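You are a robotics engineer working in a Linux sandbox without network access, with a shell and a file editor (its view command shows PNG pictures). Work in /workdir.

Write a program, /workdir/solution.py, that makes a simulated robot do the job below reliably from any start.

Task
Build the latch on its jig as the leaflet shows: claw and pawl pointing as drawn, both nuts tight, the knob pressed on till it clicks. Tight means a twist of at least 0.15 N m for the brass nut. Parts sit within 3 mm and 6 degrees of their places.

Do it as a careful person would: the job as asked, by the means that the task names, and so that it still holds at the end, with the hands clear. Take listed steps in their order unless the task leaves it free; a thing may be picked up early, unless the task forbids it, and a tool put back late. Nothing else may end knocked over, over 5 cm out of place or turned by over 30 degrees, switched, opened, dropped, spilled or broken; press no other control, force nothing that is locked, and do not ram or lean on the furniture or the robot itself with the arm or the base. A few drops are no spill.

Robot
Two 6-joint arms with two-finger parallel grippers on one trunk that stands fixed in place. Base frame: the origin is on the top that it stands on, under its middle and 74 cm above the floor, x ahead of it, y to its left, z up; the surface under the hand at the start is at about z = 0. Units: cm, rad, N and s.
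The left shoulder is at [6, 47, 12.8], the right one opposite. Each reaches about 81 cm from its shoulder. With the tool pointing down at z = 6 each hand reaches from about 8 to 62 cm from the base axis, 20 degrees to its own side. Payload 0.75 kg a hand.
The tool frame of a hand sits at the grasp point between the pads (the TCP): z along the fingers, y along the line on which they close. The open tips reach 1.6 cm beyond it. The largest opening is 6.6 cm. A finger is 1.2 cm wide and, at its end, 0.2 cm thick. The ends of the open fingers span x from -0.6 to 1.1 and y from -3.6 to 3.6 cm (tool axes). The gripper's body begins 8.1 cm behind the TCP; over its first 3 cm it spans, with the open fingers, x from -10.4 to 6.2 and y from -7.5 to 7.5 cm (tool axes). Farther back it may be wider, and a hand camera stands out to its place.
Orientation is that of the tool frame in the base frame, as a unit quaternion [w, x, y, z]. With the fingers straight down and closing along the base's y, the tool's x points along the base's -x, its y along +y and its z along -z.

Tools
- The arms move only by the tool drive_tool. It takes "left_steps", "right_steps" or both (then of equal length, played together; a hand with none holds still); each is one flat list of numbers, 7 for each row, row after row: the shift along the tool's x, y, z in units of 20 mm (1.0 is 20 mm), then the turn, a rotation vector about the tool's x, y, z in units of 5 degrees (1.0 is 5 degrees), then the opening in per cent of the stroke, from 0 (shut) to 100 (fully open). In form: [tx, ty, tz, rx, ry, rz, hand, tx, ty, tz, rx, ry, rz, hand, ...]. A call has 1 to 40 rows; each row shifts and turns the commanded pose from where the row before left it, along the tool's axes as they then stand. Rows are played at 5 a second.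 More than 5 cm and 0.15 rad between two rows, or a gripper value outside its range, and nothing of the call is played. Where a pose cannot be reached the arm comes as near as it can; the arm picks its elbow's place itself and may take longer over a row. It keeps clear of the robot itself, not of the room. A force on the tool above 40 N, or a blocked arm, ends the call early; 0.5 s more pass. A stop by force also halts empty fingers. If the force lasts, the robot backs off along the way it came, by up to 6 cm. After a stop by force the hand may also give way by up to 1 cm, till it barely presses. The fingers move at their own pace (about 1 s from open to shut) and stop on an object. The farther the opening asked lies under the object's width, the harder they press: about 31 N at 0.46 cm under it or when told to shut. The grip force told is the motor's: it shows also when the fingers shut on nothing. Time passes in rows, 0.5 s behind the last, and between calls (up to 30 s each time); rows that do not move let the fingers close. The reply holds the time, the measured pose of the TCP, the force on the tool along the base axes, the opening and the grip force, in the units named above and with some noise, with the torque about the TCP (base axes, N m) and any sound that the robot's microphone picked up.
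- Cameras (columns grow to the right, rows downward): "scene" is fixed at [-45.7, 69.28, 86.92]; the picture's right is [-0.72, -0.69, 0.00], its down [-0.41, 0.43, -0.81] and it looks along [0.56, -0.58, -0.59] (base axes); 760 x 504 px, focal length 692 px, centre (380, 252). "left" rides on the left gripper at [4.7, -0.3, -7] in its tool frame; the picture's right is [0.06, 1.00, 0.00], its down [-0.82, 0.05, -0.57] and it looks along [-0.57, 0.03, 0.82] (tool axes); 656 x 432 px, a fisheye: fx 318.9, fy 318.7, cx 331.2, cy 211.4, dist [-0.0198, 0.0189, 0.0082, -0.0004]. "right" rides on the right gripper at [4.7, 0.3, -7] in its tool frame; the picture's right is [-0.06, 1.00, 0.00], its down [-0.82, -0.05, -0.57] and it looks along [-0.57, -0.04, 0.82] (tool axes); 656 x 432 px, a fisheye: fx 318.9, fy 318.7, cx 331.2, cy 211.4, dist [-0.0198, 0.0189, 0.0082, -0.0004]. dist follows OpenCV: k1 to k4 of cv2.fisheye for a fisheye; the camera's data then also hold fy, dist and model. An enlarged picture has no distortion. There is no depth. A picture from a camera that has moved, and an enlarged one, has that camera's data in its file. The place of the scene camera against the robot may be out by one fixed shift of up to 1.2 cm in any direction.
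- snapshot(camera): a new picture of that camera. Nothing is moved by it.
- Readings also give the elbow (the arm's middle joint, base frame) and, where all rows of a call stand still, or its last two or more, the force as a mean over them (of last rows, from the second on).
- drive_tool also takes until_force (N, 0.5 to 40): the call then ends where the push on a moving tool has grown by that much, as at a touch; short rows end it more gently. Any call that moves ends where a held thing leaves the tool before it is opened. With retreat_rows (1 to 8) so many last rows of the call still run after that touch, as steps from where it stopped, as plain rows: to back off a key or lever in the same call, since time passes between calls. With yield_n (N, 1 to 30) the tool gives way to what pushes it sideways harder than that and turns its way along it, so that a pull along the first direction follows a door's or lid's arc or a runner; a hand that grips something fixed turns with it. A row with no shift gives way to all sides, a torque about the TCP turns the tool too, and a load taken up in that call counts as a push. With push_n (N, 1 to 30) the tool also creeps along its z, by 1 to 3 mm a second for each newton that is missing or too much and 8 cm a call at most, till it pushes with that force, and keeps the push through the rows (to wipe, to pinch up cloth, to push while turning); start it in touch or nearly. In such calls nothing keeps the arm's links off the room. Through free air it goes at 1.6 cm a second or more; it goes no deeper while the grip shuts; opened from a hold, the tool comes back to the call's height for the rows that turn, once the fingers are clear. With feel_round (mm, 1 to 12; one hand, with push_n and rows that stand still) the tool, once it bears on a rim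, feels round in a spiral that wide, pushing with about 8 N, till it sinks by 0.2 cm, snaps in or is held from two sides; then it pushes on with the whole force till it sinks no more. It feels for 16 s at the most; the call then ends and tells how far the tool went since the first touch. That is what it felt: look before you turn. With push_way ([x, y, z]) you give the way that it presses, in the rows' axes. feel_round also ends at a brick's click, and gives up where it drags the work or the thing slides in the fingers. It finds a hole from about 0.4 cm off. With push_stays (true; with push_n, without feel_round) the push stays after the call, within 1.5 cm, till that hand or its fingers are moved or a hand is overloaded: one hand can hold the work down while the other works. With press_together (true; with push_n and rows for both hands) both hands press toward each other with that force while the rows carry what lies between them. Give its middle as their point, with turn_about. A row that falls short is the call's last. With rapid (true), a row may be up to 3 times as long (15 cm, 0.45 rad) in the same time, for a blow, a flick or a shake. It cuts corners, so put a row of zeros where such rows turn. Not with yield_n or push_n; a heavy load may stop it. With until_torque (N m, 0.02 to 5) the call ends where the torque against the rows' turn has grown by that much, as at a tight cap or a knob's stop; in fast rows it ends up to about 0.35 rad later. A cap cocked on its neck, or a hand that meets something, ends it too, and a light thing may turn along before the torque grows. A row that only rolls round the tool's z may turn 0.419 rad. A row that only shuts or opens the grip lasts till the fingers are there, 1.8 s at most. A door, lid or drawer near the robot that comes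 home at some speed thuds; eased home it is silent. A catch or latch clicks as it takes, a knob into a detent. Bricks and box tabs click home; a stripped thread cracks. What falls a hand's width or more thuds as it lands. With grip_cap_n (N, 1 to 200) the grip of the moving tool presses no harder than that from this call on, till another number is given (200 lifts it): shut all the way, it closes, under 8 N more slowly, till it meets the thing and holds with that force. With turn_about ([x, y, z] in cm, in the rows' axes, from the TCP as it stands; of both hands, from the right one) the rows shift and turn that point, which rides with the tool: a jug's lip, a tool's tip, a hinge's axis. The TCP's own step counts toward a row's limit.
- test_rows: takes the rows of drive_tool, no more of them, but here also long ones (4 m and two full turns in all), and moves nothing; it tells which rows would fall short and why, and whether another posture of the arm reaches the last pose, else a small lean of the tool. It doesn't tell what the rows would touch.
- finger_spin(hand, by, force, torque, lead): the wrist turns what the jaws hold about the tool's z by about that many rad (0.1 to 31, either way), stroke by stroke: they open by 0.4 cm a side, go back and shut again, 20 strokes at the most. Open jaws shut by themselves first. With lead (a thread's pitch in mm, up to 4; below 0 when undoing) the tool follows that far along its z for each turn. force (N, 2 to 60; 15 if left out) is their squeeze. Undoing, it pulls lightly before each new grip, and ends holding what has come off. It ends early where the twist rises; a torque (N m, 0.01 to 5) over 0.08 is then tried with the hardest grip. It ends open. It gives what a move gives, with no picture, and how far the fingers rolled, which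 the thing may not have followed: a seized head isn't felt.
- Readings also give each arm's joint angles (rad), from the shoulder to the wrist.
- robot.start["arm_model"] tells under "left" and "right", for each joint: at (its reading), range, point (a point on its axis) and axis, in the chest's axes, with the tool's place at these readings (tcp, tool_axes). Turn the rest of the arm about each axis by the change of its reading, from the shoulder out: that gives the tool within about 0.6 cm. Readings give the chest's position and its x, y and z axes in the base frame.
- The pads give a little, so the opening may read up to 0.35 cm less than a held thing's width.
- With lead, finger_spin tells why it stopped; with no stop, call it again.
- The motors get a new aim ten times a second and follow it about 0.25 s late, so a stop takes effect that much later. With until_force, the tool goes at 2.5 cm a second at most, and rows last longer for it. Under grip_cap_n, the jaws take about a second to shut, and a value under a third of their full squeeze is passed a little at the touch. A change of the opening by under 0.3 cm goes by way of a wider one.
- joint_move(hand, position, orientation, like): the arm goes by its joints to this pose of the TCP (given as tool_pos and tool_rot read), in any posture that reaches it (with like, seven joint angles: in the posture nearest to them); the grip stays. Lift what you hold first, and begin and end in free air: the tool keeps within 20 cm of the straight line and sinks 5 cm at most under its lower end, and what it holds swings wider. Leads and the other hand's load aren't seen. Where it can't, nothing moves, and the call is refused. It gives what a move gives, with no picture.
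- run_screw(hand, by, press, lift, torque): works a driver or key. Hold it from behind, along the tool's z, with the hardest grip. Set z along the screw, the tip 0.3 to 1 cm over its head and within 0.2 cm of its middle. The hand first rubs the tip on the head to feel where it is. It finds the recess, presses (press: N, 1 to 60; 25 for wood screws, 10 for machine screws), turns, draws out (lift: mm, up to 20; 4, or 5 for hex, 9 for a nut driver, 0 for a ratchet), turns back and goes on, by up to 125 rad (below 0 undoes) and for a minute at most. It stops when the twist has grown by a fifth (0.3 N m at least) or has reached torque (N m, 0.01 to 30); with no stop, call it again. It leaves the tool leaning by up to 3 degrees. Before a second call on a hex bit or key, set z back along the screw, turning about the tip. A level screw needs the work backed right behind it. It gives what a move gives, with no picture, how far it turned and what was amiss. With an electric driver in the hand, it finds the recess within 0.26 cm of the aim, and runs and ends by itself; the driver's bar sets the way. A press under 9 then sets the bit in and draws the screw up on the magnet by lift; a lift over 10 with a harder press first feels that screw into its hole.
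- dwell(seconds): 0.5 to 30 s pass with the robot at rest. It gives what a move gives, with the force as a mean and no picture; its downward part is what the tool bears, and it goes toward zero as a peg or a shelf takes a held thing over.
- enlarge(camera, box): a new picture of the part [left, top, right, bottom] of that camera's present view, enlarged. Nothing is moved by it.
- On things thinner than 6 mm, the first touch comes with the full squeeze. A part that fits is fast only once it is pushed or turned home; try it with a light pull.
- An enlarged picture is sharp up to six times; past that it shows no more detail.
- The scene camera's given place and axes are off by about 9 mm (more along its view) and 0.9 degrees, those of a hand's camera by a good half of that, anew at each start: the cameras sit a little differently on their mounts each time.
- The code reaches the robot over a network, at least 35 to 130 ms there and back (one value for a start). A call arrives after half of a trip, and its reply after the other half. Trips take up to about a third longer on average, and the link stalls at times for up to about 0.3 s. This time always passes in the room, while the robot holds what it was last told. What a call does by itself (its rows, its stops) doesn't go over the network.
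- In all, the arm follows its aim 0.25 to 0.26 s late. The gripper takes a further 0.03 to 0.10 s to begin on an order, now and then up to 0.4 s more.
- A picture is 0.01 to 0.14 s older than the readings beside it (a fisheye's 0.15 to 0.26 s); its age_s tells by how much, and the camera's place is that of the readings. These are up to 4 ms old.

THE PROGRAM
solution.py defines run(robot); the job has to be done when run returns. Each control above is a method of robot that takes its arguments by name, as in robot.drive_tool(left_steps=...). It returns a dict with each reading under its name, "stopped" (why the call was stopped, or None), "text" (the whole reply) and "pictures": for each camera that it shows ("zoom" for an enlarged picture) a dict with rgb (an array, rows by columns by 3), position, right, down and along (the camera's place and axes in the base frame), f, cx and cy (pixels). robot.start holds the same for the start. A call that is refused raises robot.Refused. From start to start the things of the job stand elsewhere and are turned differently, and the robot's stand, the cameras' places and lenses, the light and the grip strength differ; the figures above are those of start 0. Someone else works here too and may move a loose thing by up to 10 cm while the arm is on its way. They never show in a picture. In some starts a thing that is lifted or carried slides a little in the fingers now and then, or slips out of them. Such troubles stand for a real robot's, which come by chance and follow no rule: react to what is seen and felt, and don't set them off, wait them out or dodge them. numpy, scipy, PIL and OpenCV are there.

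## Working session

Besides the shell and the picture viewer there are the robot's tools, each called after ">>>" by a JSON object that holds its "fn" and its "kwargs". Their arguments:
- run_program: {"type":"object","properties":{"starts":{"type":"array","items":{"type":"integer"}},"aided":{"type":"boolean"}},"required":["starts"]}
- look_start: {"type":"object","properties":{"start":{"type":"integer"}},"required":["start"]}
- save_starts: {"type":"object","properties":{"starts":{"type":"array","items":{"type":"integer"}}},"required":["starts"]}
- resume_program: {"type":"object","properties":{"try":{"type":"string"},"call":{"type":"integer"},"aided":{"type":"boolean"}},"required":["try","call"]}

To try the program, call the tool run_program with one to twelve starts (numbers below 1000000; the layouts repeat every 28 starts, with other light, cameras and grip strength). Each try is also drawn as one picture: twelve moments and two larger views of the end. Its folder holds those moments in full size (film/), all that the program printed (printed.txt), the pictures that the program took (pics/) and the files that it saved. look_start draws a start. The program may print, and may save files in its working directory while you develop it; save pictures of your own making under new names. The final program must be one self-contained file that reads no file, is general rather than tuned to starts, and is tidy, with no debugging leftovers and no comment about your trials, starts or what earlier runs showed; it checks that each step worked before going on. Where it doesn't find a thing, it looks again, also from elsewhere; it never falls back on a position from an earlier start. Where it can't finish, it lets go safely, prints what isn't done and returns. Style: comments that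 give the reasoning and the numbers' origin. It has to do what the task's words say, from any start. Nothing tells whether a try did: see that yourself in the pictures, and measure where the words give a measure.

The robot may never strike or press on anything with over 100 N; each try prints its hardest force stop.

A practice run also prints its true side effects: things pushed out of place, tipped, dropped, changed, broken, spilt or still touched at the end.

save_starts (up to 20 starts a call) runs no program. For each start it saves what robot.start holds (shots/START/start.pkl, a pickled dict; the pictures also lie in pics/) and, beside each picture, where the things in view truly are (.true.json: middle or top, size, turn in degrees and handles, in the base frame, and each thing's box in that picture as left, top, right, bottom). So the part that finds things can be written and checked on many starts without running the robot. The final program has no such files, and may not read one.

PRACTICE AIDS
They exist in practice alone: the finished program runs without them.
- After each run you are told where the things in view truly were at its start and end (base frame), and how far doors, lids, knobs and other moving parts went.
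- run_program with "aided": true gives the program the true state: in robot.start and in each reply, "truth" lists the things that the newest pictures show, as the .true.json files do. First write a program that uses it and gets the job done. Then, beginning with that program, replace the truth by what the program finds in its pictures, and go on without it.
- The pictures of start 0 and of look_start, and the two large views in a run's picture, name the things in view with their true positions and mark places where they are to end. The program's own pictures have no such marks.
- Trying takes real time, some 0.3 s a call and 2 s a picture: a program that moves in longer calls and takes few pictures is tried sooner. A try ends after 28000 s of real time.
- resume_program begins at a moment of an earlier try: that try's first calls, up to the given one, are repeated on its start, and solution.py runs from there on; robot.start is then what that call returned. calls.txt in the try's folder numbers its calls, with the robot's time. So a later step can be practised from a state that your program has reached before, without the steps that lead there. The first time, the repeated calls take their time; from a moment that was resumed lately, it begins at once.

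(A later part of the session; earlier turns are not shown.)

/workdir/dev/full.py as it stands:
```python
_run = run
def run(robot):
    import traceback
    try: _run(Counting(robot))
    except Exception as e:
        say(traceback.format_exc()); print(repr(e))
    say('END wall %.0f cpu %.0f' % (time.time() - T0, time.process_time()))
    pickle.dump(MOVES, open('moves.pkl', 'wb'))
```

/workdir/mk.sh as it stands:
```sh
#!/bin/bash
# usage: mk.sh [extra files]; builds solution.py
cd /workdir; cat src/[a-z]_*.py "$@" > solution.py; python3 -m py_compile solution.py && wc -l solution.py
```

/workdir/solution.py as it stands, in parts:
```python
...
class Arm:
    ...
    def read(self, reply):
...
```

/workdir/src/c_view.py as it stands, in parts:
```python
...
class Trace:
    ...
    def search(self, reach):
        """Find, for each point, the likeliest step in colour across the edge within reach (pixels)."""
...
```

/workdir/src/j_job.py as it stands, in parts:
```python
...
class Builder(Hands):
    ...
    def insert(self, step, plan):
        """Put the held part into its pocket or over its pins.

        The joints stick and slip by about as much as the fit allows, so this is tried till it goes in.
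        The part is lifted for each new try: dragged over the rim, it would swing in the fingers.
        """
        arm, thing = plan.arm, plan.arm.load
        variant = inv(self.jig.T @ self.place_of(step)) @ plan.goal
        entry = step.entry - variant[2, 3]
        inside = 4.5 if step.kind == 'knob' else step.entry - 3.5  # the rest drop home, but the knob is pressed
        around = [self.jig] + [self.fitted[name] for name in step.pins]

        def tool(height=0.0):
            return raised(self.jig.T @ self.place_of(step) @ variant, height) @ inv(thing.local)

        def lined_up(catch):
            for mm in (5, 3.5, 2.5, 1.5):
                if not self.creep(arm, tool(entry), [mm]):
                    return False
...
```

```bash
cd /workdir; awk '/CHECKPOINT right nut/{f=1} f' runs/041_start250/log.txt | grep -v "^ *[0-9]* creep\|down " | cut -c1-170 | head -150
```

```text
 1021 CHECKPOINT right nut call 615 wall 1583 cpu 237 rss 209 MB
 1021 PLAN knob left 0.61 0.11 0.28
 1039   v93 l knob ok sup 0.98 shown 1.00 sur 3 [0.18 0.6  2.32] [ 0.07 -0.03 -0.01] post 0.98 
 1039 refound 0.86
 1042   v94 l knob ok sup 0.93 shown 1.00 sur 4 [0.19 0.07 1.76] [0.05 0.03 0.02] post 0.92 
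 1049 grip knob 17.00 18.00 [-1.93  0.67  2.57 -0.01 -0.01 -0.  ]
 1052   v95 l knob ok sup 0.88 shown 0.92 sur 3 [-0.78 -0.11  1.57] [-0.61  0.42  0.02] post 0.89 
 1065   v96 l jig ok sup 0.78 shown 0.27 sur 3 [-0.07  0.32 -1.12] [0.16 0.06 0.01] post 0.75 
 1065   v96 l pawl NO sup 0.58 shown 0.14 sur 1 [ 0.1  -0.12 -0.27] [-0.01 -0.01 -0.17]  
 1065 STRAYED knob 0.71 0.90
 1065   v96 l knob ok sup 0.90 shown 0.85 sur 1 [-1.36 -0.38 -3.86] [-0.77  5.35  0.29] post 0.89 
 1069   v97 l jig ok sup 0.78 shown 0.25 sur 1 [ 0.06 -0.21 -0.14] [ 0.02  0.1  -0.01] post 0.79 
 1069   v97 l pawl NO sup 0.53 shown 0.10 sur 1 [-0.25 -0.08  0.44] [ 0.07 -0.05 -0.04]  
 1069   v97 l knob ok sup 0.91 shown 0.85 sur 2 [ 0.11 -0.04 -0.02] [0.23 0.93 0.61] post 0.88 
 1070 miss [0.49]
 1071 miss [0.61]
 1072 miss [0.33]
 1077   v98 l jig ok sup 0.81 shown 0.23 sur 1 [-0.1  -0.12 -0.01] [0.09 0.11 0.03] post 0.82 
 1077   v98 l knob ok sup 0.90 shown 0.85 sur 0 [ 0.16 -0.05 -0.16] [ 0.08 -0.91  0.37] post 0.87 
 1077 heights [11.06]
 1081   v99 l jig ok sup 0.80 shown 0.28 sur 1 [ 0.01 -0.1  -0.25] [0.05 0.07 0.03] post 0.78 
 1081   v99 l pawl ok sup 0.67 shown 0.12 sur 1 [0.23 0.39 0.21] [-0.02  0.15  0.06] post 0.62 
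 1081   v99 l knob ok sup 0.92 shown 0.85 sur 0 [-0.04 -0.06 -0.22] [ 0.11 -0.12  0.06] post 0.85 
 1082 miss [1.07]
 1083 miss [0.74]
 1084 miss [0.94]
 1085 miss [0.75]
 1090   v100 l jig ok sup 0.81 shown 0.22 sur 1 [0.05 0.03 0.33] [ 0.06  0.04 -0.05] post 0.83 
 1090   v100 l knob ok sup 0.89 shown 0.84 sur 0 [-0.11 -0.04 -0.15] [ 0.02 -0.24  0.11] post 0.79 
 1090 heights [10.64]
 1094   v101 l jig ok sup 0.75 shown 0.27 sur 0 [-0.07 -0.01 -0.16] [ 0.07  0.07 -0.01] post 0.78 
 1094   v101 l pawl NO sup 0.52 shown 0.15 sur 0 [0.11 0.17 0.14] [ 0.02  0.01 -0.01]  
 1094   v101 l knob ok sup 0.90 shown 0.84 sur 0 [0.04 0.1  0.07] [ 0.04 -0.06  0.05] post 0.84 
 1096 miss [0.75]
 1097 miss [1.06]
 1098 miss [1.18]
 1099 miss [2.05]
 1102   v102 l jig ok sup 0.76 shown 0.28 sur 1 [ 0.03  0.03 -0.07] [ 0.02  0.07 -0.08] post 0.74 
 1102   v102 l pawl NO sup 0.53 shown 0.11 sur 0 [-0.04  0.06  0.1 ] [0.01 0.01 0.1 ]  
 1102   v102 l knob ok sup 0.88 shown 0.83 sur 2 [ 0.17  0.09 -0.11] [0.03 0.72 0.11] post 0.82 
 1104 miss [1.03]
 1105 miss [1.25]
 1106 miss [1.22]
 1107 miss [0.93]
 1111   v103 l jig ok sup 0.81 shown 0.22 sur 1 [ 0.04 -0.02  0.34] [ 0.03  0.04 -0.04] post 0.78 
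 1111   v103 l knob ok sup 0.90 shown 0.85 sur 1 [-0.43  0.16  0.05] [-0.02 -0.26  0.1 ] post 0.88 
 1111 heights [10.76]
 1116   v104 l jig ok sup 0.75 shown 0.27 sur 1 [-0.01 -0.06 -0.33] [ 0.01  0.07 -0.07] post 0.72 
 1116   v104 l pawl NO sup 0.66 shown 0.08 sur 0 [-0.02 -0.03  0.1 ] [ 0.01 -0.03 -0.01]  
 1116   v104 l knob ok sup 0.85 shown 0.84 sur 3 [ 0.24 -0.1  -0.14] [0.1  0.61 0.13] post 0.80 
 1118 miss [0.25]
 1119 miss [0.15]
 1120 miss [0.24]
 1126   v105 l jig ok sup 0.79 shown 0.23 sur 1 [-0.07  0.02  0.17] [ 0.06  0.07 -0.01] post 0.78 
 1126   v105 l knob ok sup 0.93 shown 0.84 sur 0 [-0.11  0.02  0.64] [ 0.04  0.51 -0.25] post 0.92 
 1126 heights [10.61]
 1129   v106 l jig ok sup 0.79 shown 0.28 sur 0 [ 0.05 -0.02 -0.08] [ 0.    0.03 -0.07] post 0.75 
 1129   v106 l pawl NO sup 0.64 shown 0.10 sur 0 [ 0.01 -0.07  0.01] [ 0.  0. -0.]  
 1129   v106 l knob ok sup 0.92 shown 0.84 sur 4 [ 0.38  0.04 -0.09] [0.07 0.04 0.04] post 0.86 
 1131 miss [0.48]
 1132 miss [1.35]
 1132 miss [1.49]
 1134 miss [0.36]
 1138   v107 l jig ok sup 0.75 shown 0.23 sur 1 [ 0.03 -0.1   0.09] [0.03 0.07 0.01] post 0.74 
 1138   v107 l knob ok sup 0.95 shown 0.84 sur 0 [-0.04  0.01  0.31] [-0.01 -0.08 -0.1 ] post 0.93 
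 1138 heights [12.88]
 1142   v108 l jig ok sup 0.81 shown 0.29 sur 2 [-0.12  0.14 -0.4 ] [ 0.11  0.09 -0.01] post 0.77 
 1142   v108 l pawl ok sup 0.66 shown 0.12 sur 1 [0.16 0.23 0.46] [-0.01  0.08 -0.01] post 0.64 
 1142   v108 l knob ok sup 0.93 shown 0.85 sur 1 [-0.11 -0.13 -0.05] [ 0.03 -0.22 -0.03] post 0.91 
 1143 miss [1.5]
 1144 miss [0.97]
 1145 miss [1.08]
 1149   v109 l jig ok sup 0.81 shown 0.23 sur 1 [ 0.03 -0.01  0.27] [0.03 0.06 0.02] post 0.80 
 1149   v109 l knob ok sup 0.95 shown 0.84 sur 0 [0.27 0.08 0.36] [-0.    0.27 -0.23] post 0.93 
 1149 heights [11.06]
 1153   v110 l jig ok sup 0.83 shown 0.28 sur 2 [-0.05 -0.29 -0.13] [-0.02  0.02 -0.02] post 0.82 
 1153   v110 l pawl NO sup 0.52 shown 0.11 sur 0 [-0.   -0.04 -0.06] [-0.01 -0.02  0.02]  
 1153 STRAYED knob 0.89 0.94
 1153   v110 l knob ok sup 0.94 shown 0.88 sur 0 [-0.23 -0.51  0.36] [-0.42  0.08  0.55] post 0.92 
 1155 miss [0.82]
 1156 miss [0.83]
 1157 miss [1.01]
 1161   v111 l jig ok sup 0.86 shown 0.23 sur 1 [0.03 0.2  0.25] [-0.    0.04 -0.13] post 0.84 
 1161   v111 l knob ok sup 0.92 shown 0.86 sur 1 [ 0.22  0.5  -0.56] [ 0.15 -0.87 -0.08] post 0.90 
 1161 heights [11.2]
 1165   v112 l jig ok sup 0.76 shown 0.29 sur 1 [ 0.01 -0.05 -0.33] [ 0.01  0.05 -0.05] post 0.77 
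 1165   v112 l pawl NO sup 0.61 shown 0.11 sur 0 [0.08 0.02 0.11] [ 0.02 -0.09  0.01]  
 1165   v112 l knob ok sup 0.94 shown 0.84 sur 0 [-0.02 -0.08  0.01] [0.07 0.63 0.15] post 0.91 
 1166 miss [1.9]
 1167 miss [0.3]
 1168 miss [0.33]
 1173   v113 l jig ok sup 0.83 shown 0.23 sur 1 [-0.11  0.04  0.26] [ 0.03  0.08 -0.04] post 0.78 
 1173   v113 l knob ok sup 0.94 shown 0.86 sur 0 [-0.03 -0.11  0.2 ] [ 0.06 -0.84  0.09] post 0.88 
 1173 heights [11.05]
 1176   v114 l jig ok sup 0.79 shown 0.26 sur 1 [ 0.11  0.05 -0.24] [ 0.05  0.02 -0.06] post 0.77 
 1176   v114 l pawl NO sup 0.51 shown 0.12 sur 0 [ 0.03 -0.02 -0.07] [-0.01 -0.04  0.02]  
 1176   v114 l knob ok sup 0.91 shown 0.84 sur 2 [0.2  0.13 0.09] [0.   0.72 0.19] post 0.88 
 1178 miss [0.99]
 1179 miss [0.96]
 1180 miss [0.68]
 1184   v115 l jig ok sup 0.83 shown 0.23 sur 2 [-0.15 -0.22  0.  ] [0.06 0.07 0.09] post 0.82 
 1184   v115 l knob ok sup 0.95 shown 0.84 sur 1 [-0.39  0.06  0.14] [-0.12  0.26 -0.05] post 0.91 
 1184 heights [11.01]
 1188   v116 l jig ok sup 0.85 shown 0.28 sur 1 [ 0.   -0.17 -0.09] [-0.01  0.03 -0.02] post 0.83 
 1188   v116 l pawl NO sup 0.51 shown 0.11 sur 0 [-0.07 -0.04 -0.05] [-0.01 -0.02  0.05]  
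 1188   v116 l knob ok sup 0.91 shown 0.84 sur 0 [ 0.12 -0.05  0.2 ] [ 0.05 -0.05  0.11] post 0.92 
 1189 miss [1.28]
 1190 miss [0.99]
 1191 miss [0.57]
 1196   v117 l jig ok sup 0.81 shown 0.24 sur 1 [ 0.11  0.   -0.04] [ 0.    0.05 -0.06] post 0.79 
 1196   v117 l knob ok sup 0.94 shown 0.84 sur 0 [ 0.38 -0.02 -0.11] [ 0.01 -0.45 -0.  ] post 0.92 
 1196 heights [11.62]
 1200   v118 l jig ok sup 0.77 shown 0.29 sur 1 [-0.04  0.11 -0.3 ] [0.09 0.05 0.01] post 0.79 
 1200   v118 l pawl NO sup 0.44 shown 0.10 sur 0 [-0.    0.03  0.14] [-0.01 -0.02  0.02]  
 1200   v118 l knob ok sup 0.95 shown 0.86 sur 1 [-0.12 -0.15 -0.04] [ 0.02 -0.13  0.03] post 0.88 
 1201 miss [0.64]
 1202 miss [1.53]
 1203 miss [1.41]
 1208   v119 l jig ok sup 0.81 shown 0.23 sur 1 [0.04 0.07 0.23] [ 0.01  0.05 -0.09] post 0.75 
 1208   v119 l knob ok sup 0.95 shown 0.85 sur 0 [-0.23  0.28 -0.05] [-0.03  0.56  0.05] post 0.94 
 1208 heights [11.22]
 1209 RECOVER Trouble('the knob does not go in')
 1223   v120 l knob ok sup 0.95 shown 0.83 sur 1 [-0.01 -0.21  0.07] [ 0.19 -0.18  0.12] post 0.95 
 1233   v121 l knob ok sup 0.98 shown 1.00 sur 2 [-1.36 -1.6   1.52] [-0.05  0.02 -0.  ] post 0.98 
 1233 PLAN knob left 0.48 0.00 0.35
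 1239   v122 l knob ok sup 0.87 shown 1.00 sur 1 [ 0.41 -0.33  1.34] [-0.04  0.04 -0.01] post 0.88 
 1239 refound 0.68
 1244   v123 l knob ok sup 0.90 shown 1.00 sur 4 [-0.79  0.22  0.42] [-0.05  0.01  0.  ] post 0.90 
 1251 grip knob 16.90 18.00 [-0.09 -0.71 -0.3   0.01  0.   -0.  ]
 1254   v124 l knob ok sup 0.94 shown 0.82 sur 1 [-0.39 -0.26  0.76] [ 0.05  0.08 -0.19] post 0.94 
 1257   v125 l jig ok sup 0.87 shown 0.21 sur 6 [ 0.05  0.84 -1.53] [0.29 0.08 0.1 ] post 0.86 
 1257   v125 l pawl ok sup 0.75 shown 0.25 sur 1 [-0.09 -0.06 -0.23] [-0.04 -0.14 -0.37] post 0.72 
 1257   v125 l knob ok sup 0.84 shown 0.81 sur 1 [-0.25 -0.1   0.85] [-0.03  0.24 -0.1 ] post 0.88 
 1264   v126 l jig ok sup 0.90 shown 0.17 sur 4 [-0.18 -0.37 -0.27] [-0.01  0.08  0.14] post 0.81 
 1264   v126 l pawl ok sup 0.73 shown 0.22 sur 1 [-0.05 -0.12 -0.22] [-0.04 -0.16 -0.27] post 0.72 
 1264   v126 l knob ok sup 0.89 shown 0.81 sur 5 [-0.46 -0.43  0.87] [ 0.   -0.07 -0.06] post 0.90 
 1266 miss [0.49]
 1267 miss [0.36]
 1268 miss [0.54]
 1274   v127 l jig ok sup 0.93 shown 0.13 sur 1 [-0.15 -0.05  0.09] [0.06 0.08 0.09] post 0.92 
 1274   v127 l knob ok sup 0.89 shown 0.81 sur 1 [-0.3   0.28  0.72] [ 0.11  0.08 -0.1 ] post 0.87 
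 1274 heights [0.86]
 1274 before release [-0.32 -0.5   0.86 -0.13  0.44 89.83]
 1277   ! call 831 drive_tool None | left joints allow a turn about the tool's z of: [4.014, -2.094] / heard: snap
 1277 push 2 [-0.3  0.7 12.7] True
 1281   v128 l jig ok sup 0.90 shown 0.17 sur 0 [ 0.04  0.08 -0.12] [0.04 0.03 0.01] post 0.89 
 1281   v128 l knob ok sup 0.80 shown 1.00 sur 2 [-1.35  0.03  0.72] [ 0.09 -0.34 -0.14] post 0.79 
 1281 INSPECT knob [ 0.02 -0.22] [0.4] 0.37 -0.00
 1281 CHECKPOINT knob call 835 wall 1836 cpu 277 rss 209 MB
 1291 END wall 1839 cpu 278
```

```bash
cd /workdir; python3 -c "
import cv2, numpy as np
ims=[cv2.resize(cv2.imread('runs/041_start250/v%03d.jpg'%i),(700,700)) for i in (95,97,105,126)]
cv2.imwrite('view/a.png', np.vstack([np.hstack(ims[:2]),np.hstack(ims[2:])]))
"
```

```text
(no output)
```

View /workdir/view/a.png

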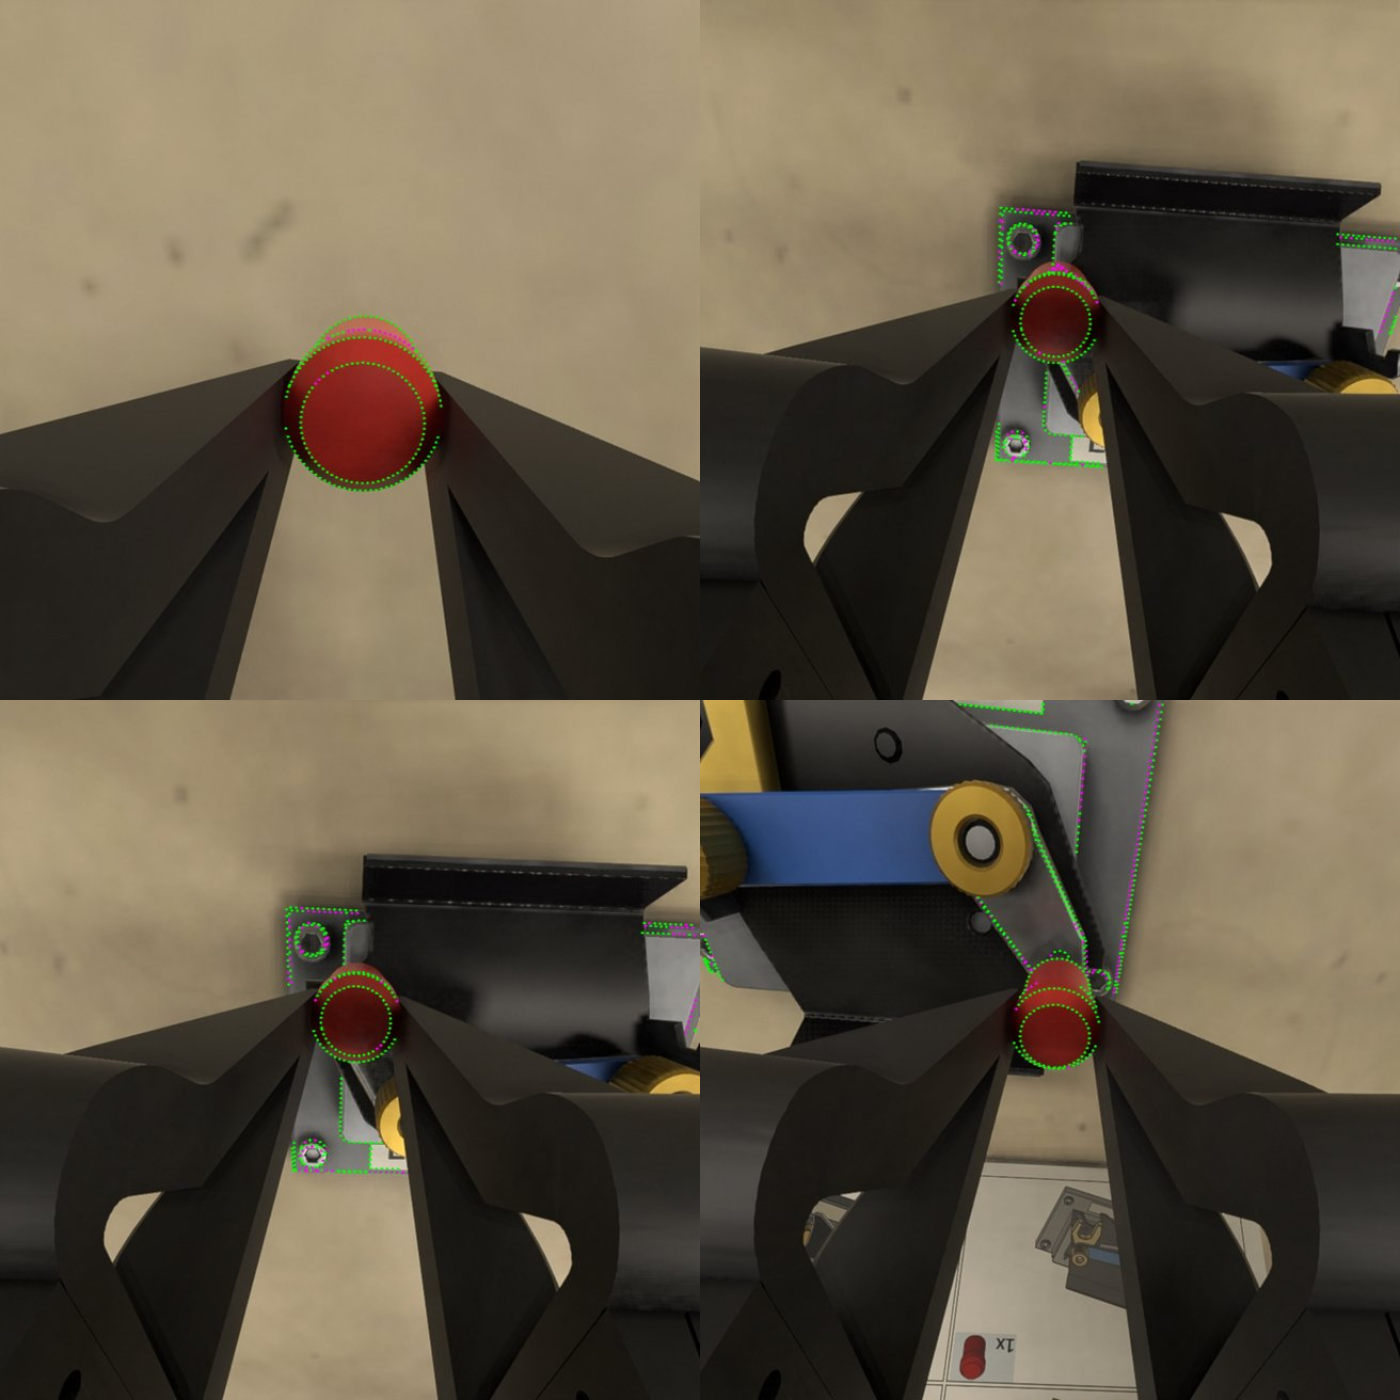

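```bash
cd /workdir; awk '/CHECKPOINT left bolt/{f=1} /CHECKPOINT right bolt/{f=0} f' runs/041_start254/log.txt | grep -v "^ *[0-9]* creep\|down " | cut -c1-170 | head -120
```

```text
  186 CHECKPOINT left bolt call 67 wall 308 cpu 54 rss 209 MB
  186 PLAN right bolt left 0.68 0.11 0.09
  197   v21 l bolt ok sup 0.93 shown 1.00 sur 2 [ 0.83  0.83 -0.28] [ 0.05 -0.28  2.43] post 0.91 
  197 refound 1.25
  201   v22 l bolt ok sup 0.93 shown 1.00 sur 0 [-0.18 -0.    0.16] [ 0.   -0.13 -0.15] post 0.93 
  208 grip bolt 9.50 10.80 [0.81 0.75 0.15 0.   0.   0.  ]
  210   v23 l bolt ok sup 0.84 shown 0.64 sur 0 [0.   0.6  0.16] [-0.03 -0.15  0.34] post 0.84 
  222   v24 l jig ok sup 0.70 shown 0.58 sur 1 [0.04 0.47 0.33] [0.05 0.11 0.02] post 0.70 
  222 STRAYED bolt 0.74 0.82
  222   v24 l bolt ok sup 0.82 shown 0.64 sur 0 [ 0.23 -0.09 -2.11] [-0.36 -1.65 -0.61] post 0.82 
  228   v25 l jig ok sup 0.78 shown 0.58 sur 1 [0.1  0.02 0.27] [-0.07  0.02 -0.01] post 0.75 
  228   v25 l bolt ok sup 0.77 shown 0.65 sur 0 [ 0.04 -0.04  0.02] [-0.25  0.17 -1.05] post 0.78 
  232 miss [0.98]
  233 miss [0.84]
  234 miss [1.03]
  235 miss [1.03]
  239   v26 l jig NO sup 0.36 shown 0.58 sur 1 [-0.02 -0.   -0.35] [-0.04  0.   -0.12]  
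  239 STRAYED bolt 0.62 0.80
  239   v26 l bolt ok sup 0.80 shown 0.67 sur 2 [-0.06  1.62 -0.86] [ 0.07 -0.09 -0.33] post 0.78 
  243 miss [2.02]
  244 miss [1.49]
  245 miss [0.19]
  251   v27 l jig ok sup 0.81 shown 0.53 sur 1 [-0.08  0.07  0.19] [-0.08 -0.01 -0.03] post 0.79 
  251   v27 l bolt ok sup 0.78 shown 0.62 sur 6 [-0.18 -1.18  0.84] [ 0.21 -0.64  2.06] post 0.74 
  251 heights [4.54]
  251 before release [  0.75  -0.78   4.54   0.31   0.9  -57.87]
  259   v28 l jig ok sup 0.77 shown 0.62 sur 1 [-0.16  0.12  0.16] [-0.06  0.07 -0.  ] post 0.76 
  259 STRAYED bolt 0.48 0.61
  259   v28 l bolt ok sup 0.61 shown 1.00 sur 3 [ 0.79 -0.44 12.09] [-3.02 -1.33 -0.05] post 0.55 
  259 INSPECT right bolt [1.42 1.11] [11.77] 3.30 -0.06
  267   v29 l jig ok sup 0.83 shown 0.80 sur 2 [ 0.17 -0.49  0.69] [-0.15 -0.02  0.07] post 0.84 
  267 STRAYED bolt 0.59 0.66
  267   v29 l bolt ok sup 0.66 shown 1.00 sur 5 [ 1.56 -3.19  9.86] [11.44  1.6  -0.99] post 0.63 
  267 INSPECT right bolt [0.94 2.18] [22.] 8.48 -1.45
  267 RECOVER Trouble('the right bolt does not sit right')
  267 PLAN right bolt left 0.95 0.11 0.15
  287 STRAYED bolt 0.69 0.75
  287   v30 l bolt ok sup 0.75 shown 1.00 sur 3 [-3.6  -3.65 -5.81] [ 4.65 -5.11  1.35] post 0.74 
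  287 refound 7.06
  296   v31 l bolt NO sup 0.60 shown 1.00 sur 1 [-1.38 -0.95 -0.93] [ 0.06 -0.01 -0.08]  
  296 RECOVER Missing('the bolt is lost from sight')
  306   v32 l jig ok sup 0.77 shown 0.97 sur 1 [-0.38  0.06 -0.94] [-0.05  0.05 -0.01] post 0.76 
  306   v32 l bolt NO sup 0.62 shown 1.00 sur 4 [-1.14 -3.49 10.08] [ 6.78 -5.97 -0.77]  
  314   v33 l jig ok sup 0.86 shown 0.76 sur 1 [-0.72  0.17 -0.5 ] [-0.02  0.09  0.  ] post 0.85 
  314   v33 l bolt NO sup 0.47 shown 0.59 sur 2 [-1.52 -2.47 -6.94] [ 7.29 -2.18  0.45]  
  332   v34 r jig ok sup 0.88 shown 0.86 sur 1 [-0.42 -0.59  0.06] [-0.08  0.14  0.09] post 0.87 
  332 STRAYED bolt 0.57 0.72
  332   v34 r bolt ok sup 0.72 shown 0.74 sur 3 [-2.77  0.17 -4.56] [-9.56  0.44 -5.6 ] post 0.73 
  332 PLAN right bolt left 2.39 0.44 0.16
  352   v35 l bolt ok sup 0.75 shown 0.73 sur 1 [-0.06  1.13  1.82] [ 0.07  0.13 -1.67] post 0.74 
  352 refound 1.60
  360   v36 l bolt NO sup 0.54 shown 0.66 sur 6 [-3.05  2.77  0.25] [ -0.15   0.11 -13.31]  
  360 RECOVER Missing('the bolt is lost from sight')
  369   v37 l jig ok sup 0.83 shown 0.87 sur 2 [ 0.3   0.31 -0.87] [-0.04 -0.07  0.05] post 0.82 
  369   v37 l bolt NO sup 0.63 shown 0.43 sur 5 [ 5.73 -0.66 -6.34] [ 6.98 -5.5  -0.49]  
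  376   v38 l jig ok sup 0.81 shown 0.75 sur 1 [0.35 0.04 0.02] [ 0.02  0.05 -0.07] post 0.81 
  376   v38 l bolt NO sup 0.57 shown 0.46 sur 4 [ 3.01  1.05 -9.73] [ 5.99  7.55 -3.47]  
  391   v39 r jig ok sup 0.87 shown 0.85 sur 2 [-0.22  0.06 -0.13] [0.02 0.08 0.07] post 0.88 
  391   v39 r bolt NO sup 0.59 shown 0.56 sur 6 [-5.36  4.72 -1.84] [-3.49  3.14 -1.66]  
  398   v40 r jig ok sup 0.87 shown 0.74 sur 1 [ 0.46 -0.2  -0.16] [ 0.06 -0.03  0.02] post 0.89 
  398   v40 r bolt NO sup 0.58 shown 0.51 sur 10 [-6.27 -1.45 -7.97] [ -3.25 -17.15   8.53]  
  411   v41 l jig ok sup 0.87 shown 0.86 sur 1 [0.7  0.83 0.9 ] [ 0.06 -0.14  0.01] post 0.86 
  415   v42 l jig ok sup 0.85 shown 0.69 sur 1 [ 0.88 -0.71 -0.17] [-0.06 -0.06  0.03] post 0.85 
  427   v43 r jig ok sup 0.93 shown 0.58 sur 0 [-0.36  0.3  -0.11] [ 0.05  0.04 -0.01] post 0.93 
  443   v44 l jig ok sup 0.91 shown 0.47 sur 0 [ 0.19 -0.63  0.52] [-0.09 -0.05 -0.03] post 0.91 
  446   v45 l jig ok sup 0.88 shown 0.98 sur 1 [-0.97  0.59 -0.04] [ 0.07  0.08 -0.05] post 0.85 
  451   v46 l jig ok sup 0.84 shown 0.57 sur 1 [ 0.11 -0.83  0.69] [-0.12 -0.04 -0.05] post 0.83 
  475   v47 l jig ok sup 0.88 shown 0.75 sur 1 [0.05 1.17 0.91] [ 0.12 -0.05  0.01] post 0.88 
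  477   v48 l jig ok sup 0.89 shown 0.66 sur 1 [ 0.97  0.31 -0.53] [ 0.05 -0.07 -0.03] post 0.90 
  496   v49 l jig ok sup 0.89 shown 0.39 sur 1 [ 1.07 -1.06  0.17] [-0.1  -0.07  0.03] post 0.90 
  535   v50 l jig ok sup 0.79 shown 0.92 sur 0 [-0.46 -0.06  0.27] [ 0.02  0.03 -0.07] post 0.78 
  535 EDGES bolt [[  0.58   1.    98.39 -18.26 -36.4   38.31]
 [  0.53   1.     1.54  -3.66 -38.22  47.29]
 [  0.58   1.    96.73 -18.72 -37.66  33.97]
 [  0.45   1.     6.05  23.19 -39.23  49.77]
 [  0.59   1.   100.39 -20.04 -37.38  29.69]
 [  0.53   1.   108.18  -1.63 -37.26  27.28]
 [  0.52   1.    94.93  -5.9  -45.22  52.46]
 [  0.55   1.    94.92  -5.61 -45.25  52.86]
 [  0.72   0.97  74.41  28.65  -7.19  34.38]
 [  0.56   1.   119.65  -3.93 -36.95  54.33]]
  535   v50 l bolt ok sup 0.76 shown 0.98 sur 0 [-0.07  0.02  0.26] [ 0.52  0.26 -0.03] post 0.74 
  554   v51 l jig ok sup 0.83 shown 0.73 sur 1 [-0.31 -0.07  0.36] [-0.02 -0.02 -0.04] post 0.85 
  554   v51 l bolt ok sup 0.70 shown 1.00 sur 0 [-0.13  0.12  1.13] [-0.15  0.29  0.12] post 0.70 
  554 PLAN right bolt left 2.36 1.00 0.14
  564   v52 l bolt ok sup 0.92 shown 0.90 sur 0 [-0.14 -0.11  0.58] [-0.87 -0.86  0.23] post 0.92 
  564 refound 0.71
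  568   v53 l bolt ok sup 0.91 shown 0.82 sur 0 [-0.18 -0.07  0.22] [ 0.09  0.07 -0.07] post 0.90 
  575 grip bolt 9.80 10.80 [-3.63 -0.16 -0.85  0.   -0.01  0.  ]
  578   v54 l bolt ok sup 0.91 shown 0.66 sur 9 [ 0.47  0.13 -0.08] [-12.74   1.43   2.51] post 0.89 
  587   v55 l jig ok sup 0.89 shown 0.37 sur 1 [ 0.07 -0.35 -0.08] [-0.1   0.    0.15] post 0.86 
  587 STRAYED bolt 0.68 0.76
  587   v55 l bolt ok sup 0.76 shown 0.65 sur 1 [ 0.97  0.33 -0.36] [0.55 0.38 2.96] post 0.75 
  592   v56 l jig ok sup 0.84 shown 0.37 sur 8 [ 0.42  0.59 -0.37] [ 0.14 -0.03  0.12] post 0.78 
  592   v56 l bolt ok sup 0.80 shown 0.66 sur 2 [0.13 0.27 0.3 ] [-0.31  0.1  -1.12] post 0.78 
  597 miss [1.4]
  598 miss [0.33]
  599 miss [0.77]
  600 miss [2.92]
  603   v57 l jig ok sup 0.88 shown 0.37 sur 3 [-0.2  -0.24 -0.07] [-0.07  0.02 -0.01] post 0.88 
  603   v57 l bolt ok sup 0.84 shown 0.67 sur 0 [-0.1   0.06  0.05] [ 0.11 -0.31  0.61] post 0.80 
  606 miss [1.55]
  608 miss [1.16]
  608 miss [0.51]
  613   v58 l jig ok sup 0.86 shown 0.37 sur 2 [-0.16 -0.17 -0.07] [-0.06  0.01  0.  ] post 0.86 
  613   v58 l bolt ok sup 0.86 shown 0.65 sur 2 [-0.1  -0.23  0.05] [0.97 0.37 0.35] post 0.79 
  613 heights [7.02]
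  619   v59 l jig ok sup 0.86 shown 0.36 sur 0 [ 0.    0.04 -0.09] [ 0.01 -0.02  0.01] post 0.85 
  619   v59 l bolt ok sup 0.83 shown 0.65 sur 1 [-0.12  0.25  0.16] [-0.13 -0.05  0.47] post 0.80 
  624 miss [1.05]
  625 miss [1.21]
  626 miss [0.72]
  630   v60 l jig ok sup 0.83 shown 0.36 sur 1 [ 0.16 -0.    0.2 ] [ 0.01 -0.03  0.  ] post 0.84 
  630   v60 l bolt ok sup 0.79 shown 0.66 sur 1 [ 0.28 -0.25  0.13] [ 0.61  0.24 -1.12] post 0.75 
  630 heights [7.99]
  637   v61 l jig ok sup 0.86 shown 0.36 sur 2 [-0.19  0.02 -0.23] [ 0.    0.04 -0.  ] post 0.86 
  637   v61 l bolt ok sup 0.77 shown 0.64 sur 2 [-0.35  0.05  0.24] [ 0.26 -0.07  1.7 ] post 0.75 
  641 miss [1.29]
  642 miss [0.58]
  643 miss [0.85]
```

```bash
cd /workdir; python3 -c "
import cv2, numpy as np
ims=[cv2.resize(cv2.imread('runs/041_start254/v%03d.jpg'%i),(600,600)) for i in (26,27,28,29,30,31)]
cv2.imwrite('view/a.png', np.vstack([np.hstack(ims[:3]),np.hstack(ims[3:])]))
"; grep -n "heights" runs/0{39,41}_start*/log.txt 2>/dev/null | wc -l; sed -n 1,40p src/b_shapes.py
```

```text
199


# ----------------------------------------------------------------------------------------------
# The things of the job. The sizes were measured in hand-camera pictures from several sides.
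# Every part is drawn as it lies in the leaflet's view from above: x to the right, y to the back.
# ----------------------------------------------------------------------------------------------
PIVOTS = np.array([(-34.05, -3.5), (34.05, 3.5)])  # the pawl's bolt and the claw's bolt
POCKET_FLOOR, JIG_TOP = 22.0, 30.4
HEAD, SHOULDER, BOLT_LENGTH = 8.0, 19.7, 37.0
SHEET, LEVER, STRAP = 2.9, 8.4, 4.0  # thickness of the bracket, of pawl and claw, of the strap
PIN, PIN_TOP = (-18.4, 28.3), 20.2
NUT_HEIGHT, KNOB_HEIGHT = 15.9, 26.0
FLANGE = shift(0, 53.6, 0) @ turn('x', 66.3)  # x along the flange, y up its outer face, z into it
HOOK = shift(42.5, 8.6, 0) @ turn('z', 107.5) @ turn('x', 102)  # likewise, for the bracket's spring hook
REST_HEIGHT = 12.0
TIP = 14.5  # how far the fingers' ends lie beyond the TCP


def jig_shape():
    corners = ((51.2, -21.6, -90), (51.2, 42.4, 0), (-51.2, 42.4, 90), (-51.2, -21.6, 180))
    top = np.concatenate([circle(x, y, 3.7, 12, first)[:4] for x, y, first in corners])
    base = plate(box(-74.7, 74.7, -49.2, 49.9), -0.2, 10.7, 0.9)
    base.weight[base.edges[:, :, 2].max(1) < 2] *= 0.3  # its foot is lost in its own shadow
    shape = base + plate(box(-54.9, 54.9, -25.4, 46.1), 10.7, POCKET_FLOOR).trusted(0.4)
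    shape += plate(top, POCKET_FLOOR, JIG_TOP, 0, [circle(x, y, 11.8, 6) for x, y in PIVOTS], crease=0.5)
    shape += plate(box(-43.15, 37.15, -46.8, -30.7), 10.7, 10.71, crease=1.0)  # the label
    for x in (-66.15, 66.15):
        for y in (-39.65, 40.25):
            shape += turned([(5.2, 10.7), (5.2, 14.8), (4.6, 15.4)], x, y, 16).trusted(0.3)
    return shape


def bracket_shape():
    outline = [(-49.6, 52.0), (-46.8, 44.3), (-47.9, 37.4), (-52.9, 32.3), (-59.8, 30.3), (-65.9, 30.3),
               (-65.8, 24.3), (-46.9, -14.4), (-41.9, -18.5), (20.0, -51.4), (26.0, -51.6), (26.9, -48.7),
               (21.9, -40.8), (22.8, -32.6), (30.0, -27.5), (39.0, -30.3), (46.3, -40.6), (52.2, -43.5),
               (59.0, -41.4), (58.8, -33.5), (30.1, 52.2)]
    holes = [circle(*PIVOTS[0], 6.84), circle(*PIVOTS[1], 5.9), circle(-28.9, 19.5, 3.15, 16),
             circle(-18.8, 4.4, 3.15, 16), circle(50.1, -34.5, 4.1, 16)]
    hook = [(-0.5, 1.2), (13.4, 1.2), (13.4, 11.3), (5.6, 11.3), (5.6, 16.2), (8.1, 16.2), (8.1, 20), (-0.5, 20)]
```

View /workdir/view/a.png

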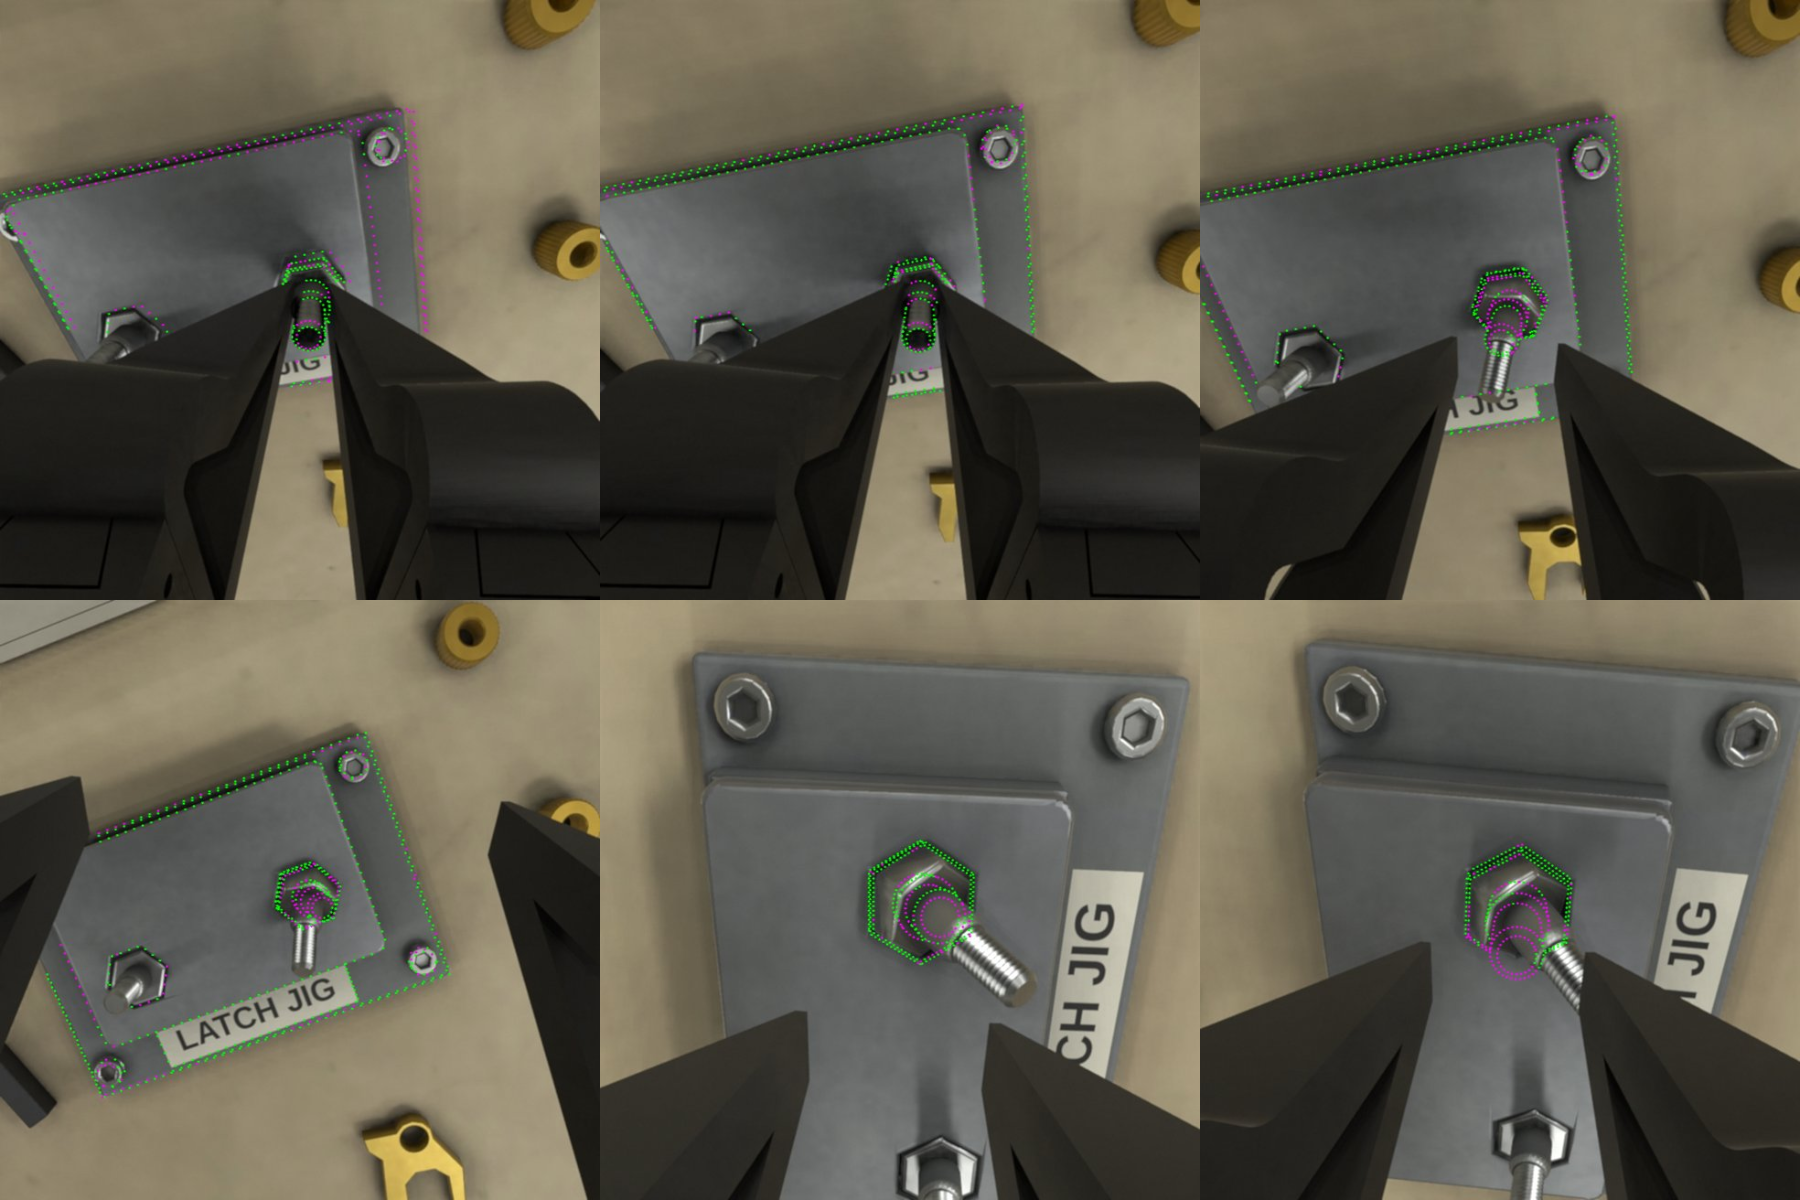

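```bash
cd /workdir; cat > dev/an10.py <<'E'
import glob,re,collections,numpy as np
D=collections.defaultdict(list)
for f in sorted(glob.glob('runs/0[34]*_start*/log.txt')):
    step=None; last=None
    for l in open(f):
        m=re.search(r'PLAN (left bolt|right bolt|bracket|pawl|claw|strap|left nut|right nut|knob)',l)
        if m: step=m.group(1).split()[-1]
        m=re.search(r'heights \[(.*)\]',l)
        if m:
            if last is not None: D[laststep].append((last,'retry',f))
            last=max(map(float,m.group(1).split())); laststep=step
        if 'before release' in l and last is not None:
            D[laststep].append((last,'rel',f)); last=None
for k,v in D.items():
    r=np.array([a for a,b,c in v if b=='rel']); t=np.array([a for a,b,c in v if b=='retry'])
    print(k,len(r),np.percentile(r,[0,10,50,90,95,99,100]).round(1),len(t),np.percentile(t,[0,10,50,90,100]).round(1) if len(t) else '')
print(sorted([(a,b,c[5:-8]) for a,b,c in D['bolt'] if 2.2<a<7]))
E
python3 dev/an10.py; grep -l "does not sit right" runs/0[234]*_start*/log.txt | while read f; do echo $f $(grep -h "sit right" $f | head -2); done
```

```text
bolt 118 [-1.3 -0.5  0.7  2.   3.3  4.8  4.9] 122 [ 5.1  6.6  7.8 10.2 19.4]
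bracket 53 [-0.   0.6  6.6 19.3 20.9 23.1 24.1] 72 [15.6 20.4 22.6 33.3 42.1]
pawl 52 [-1.2  0.2  1.6  3.5  7.2 16.8 19.6] 69 [11.4 16.8 19.3 26.1 35.6]
claw 45 [-0.2  0.1  0.5  1.4  2.8 14.6 18.8] 52 [ 7.5 17.8 19.  22.5 27.6]
strap 45 [ 0.   2.3  3.7  4.7  5.8 11.4 12.2] 14 [15.1 15.5 17.4 21.3 24.2]
nut 91 [6.5 7.2 7.8 9.2 9.3 9.7 9.8] 24 [ 9.8 10.1 14.1 16.3 23.4]
knob 47 [-0.1  0.2  1.2  2.4  2.5  2.7  2.7] 27 [ 4.5  8.7 11.6 15.1 18.5]
[(2.36, 'rel', '040_start306'), (2.72, 'rel', '041_start256'), (3.18, 'rel', '032_start200'), (3.71, 'rel', '035_start214'), (3.96, 'rel', '037_start224'), (4.32, 'rel', '035_start215'), (4.54, 'rel', '041_start254'), (4.84, 'rel', '040_start305'), (4.9, 'rel', '035_start220'), (5.12, 'retry', '032_start210'), (5.94, 'retry', '032_start211'), (5.98, 'retry', '035_start215'), (6.13, 'retry', '032_start208'), (6.14, 'retry', '032_start205'), (6.15, 'retry', '037_start225'), (6.18, 'retry', '035_start215'), (6.29, 'retry', '040_start310'), (6.31, 'retry', '037_start234'), (6.38, 'retry', '037_start225'), (6.47, 'retry', '040_start307'), (6.5, 'retry', '037_start234'), (6.56, 'retry', '040_start307'), (6.62, 'retry', '032_start208'), (6.68, 'retry', '032_start204'), (6.68, 'retry', '032_start204'), (6.7, 'retry', '032_start204'), (6.73, 'retry', '035_start223'), (6.78, 'retry', '032_start204'), (6.78, 'retry', '035_start223'), (6.81, 'retry', '041_start258'), (6.82, 'retry', '035_start216'), (6.84, 'retry', '035_start223'), (6.84, 'retry', '037_start234'), (6.84, 'retry', '041_start258'), (6.86, 'retry', '032_start208'), (6.92, 'retry', '032_start211'), (6.96, 'retry', '032_start205'), (6.99, 'retry', '041_start258')]
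runs/021_start10/log.txt 241 RECOVER Trouble('the left bolt does not sit right')
runs/032_start202/log.txt 319 RECOVER Trouble('the pawl does not sit right')
runs/032_start209/log.txt 467 RECOVER Trouble('the pawl does not sit right')
runs/032_start210/log.txt 1341 RECOVER Trouble('the knob does not sit right')
runs/035_start213/log.txt 367 RECOVER Trouble('the bracket does not sit right')
runs/035_start220/log.txt 277 RECOVER Trouble('the left bolt does not sit right')
runs/037_start234/log.txt 649 RECOVER Trouble('the pawl does not sit right')
runs/041_start254/log.txt 267 RECOVER Trouble('the right bolt does not sit right')
```

```bash
cd /workdir; python3 - <<'E'
p='src/j_job.py'; s=open(p).read()
old="""        inside = 4.5 if step.kind == 'knob' else step.entry - 3.5  # the rest drop home, but the knob is pressed
"""
new="""        # What is on its pin drops home. But a bolt could tip over in its pocket, and the knob is pressed.
        inside = 3.5 if step.kind in ('bolt', 'knob') else step.entry - 3.5
"""
assert old in s; open(p,'w').write(s.replace(old,new))
E
./mk.sh dev/log.py dev/full.py; python3 -c "import ast;ast.parse(open('solution.py').read())"; grep -h "sit right\|heights" runs/040_start305/log.txt | head -8
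```

```text
2425 solution.py
  129 heights [8.03]
  146 heights [7.13]
  161 heights [0.28]
  214 heights [4.84]
  268 heights [31.34 33.12]
  287 heights [33.89 35.1 ]
  304 heights [29.   30.48]
  320 heights [33.21 34.93]
```

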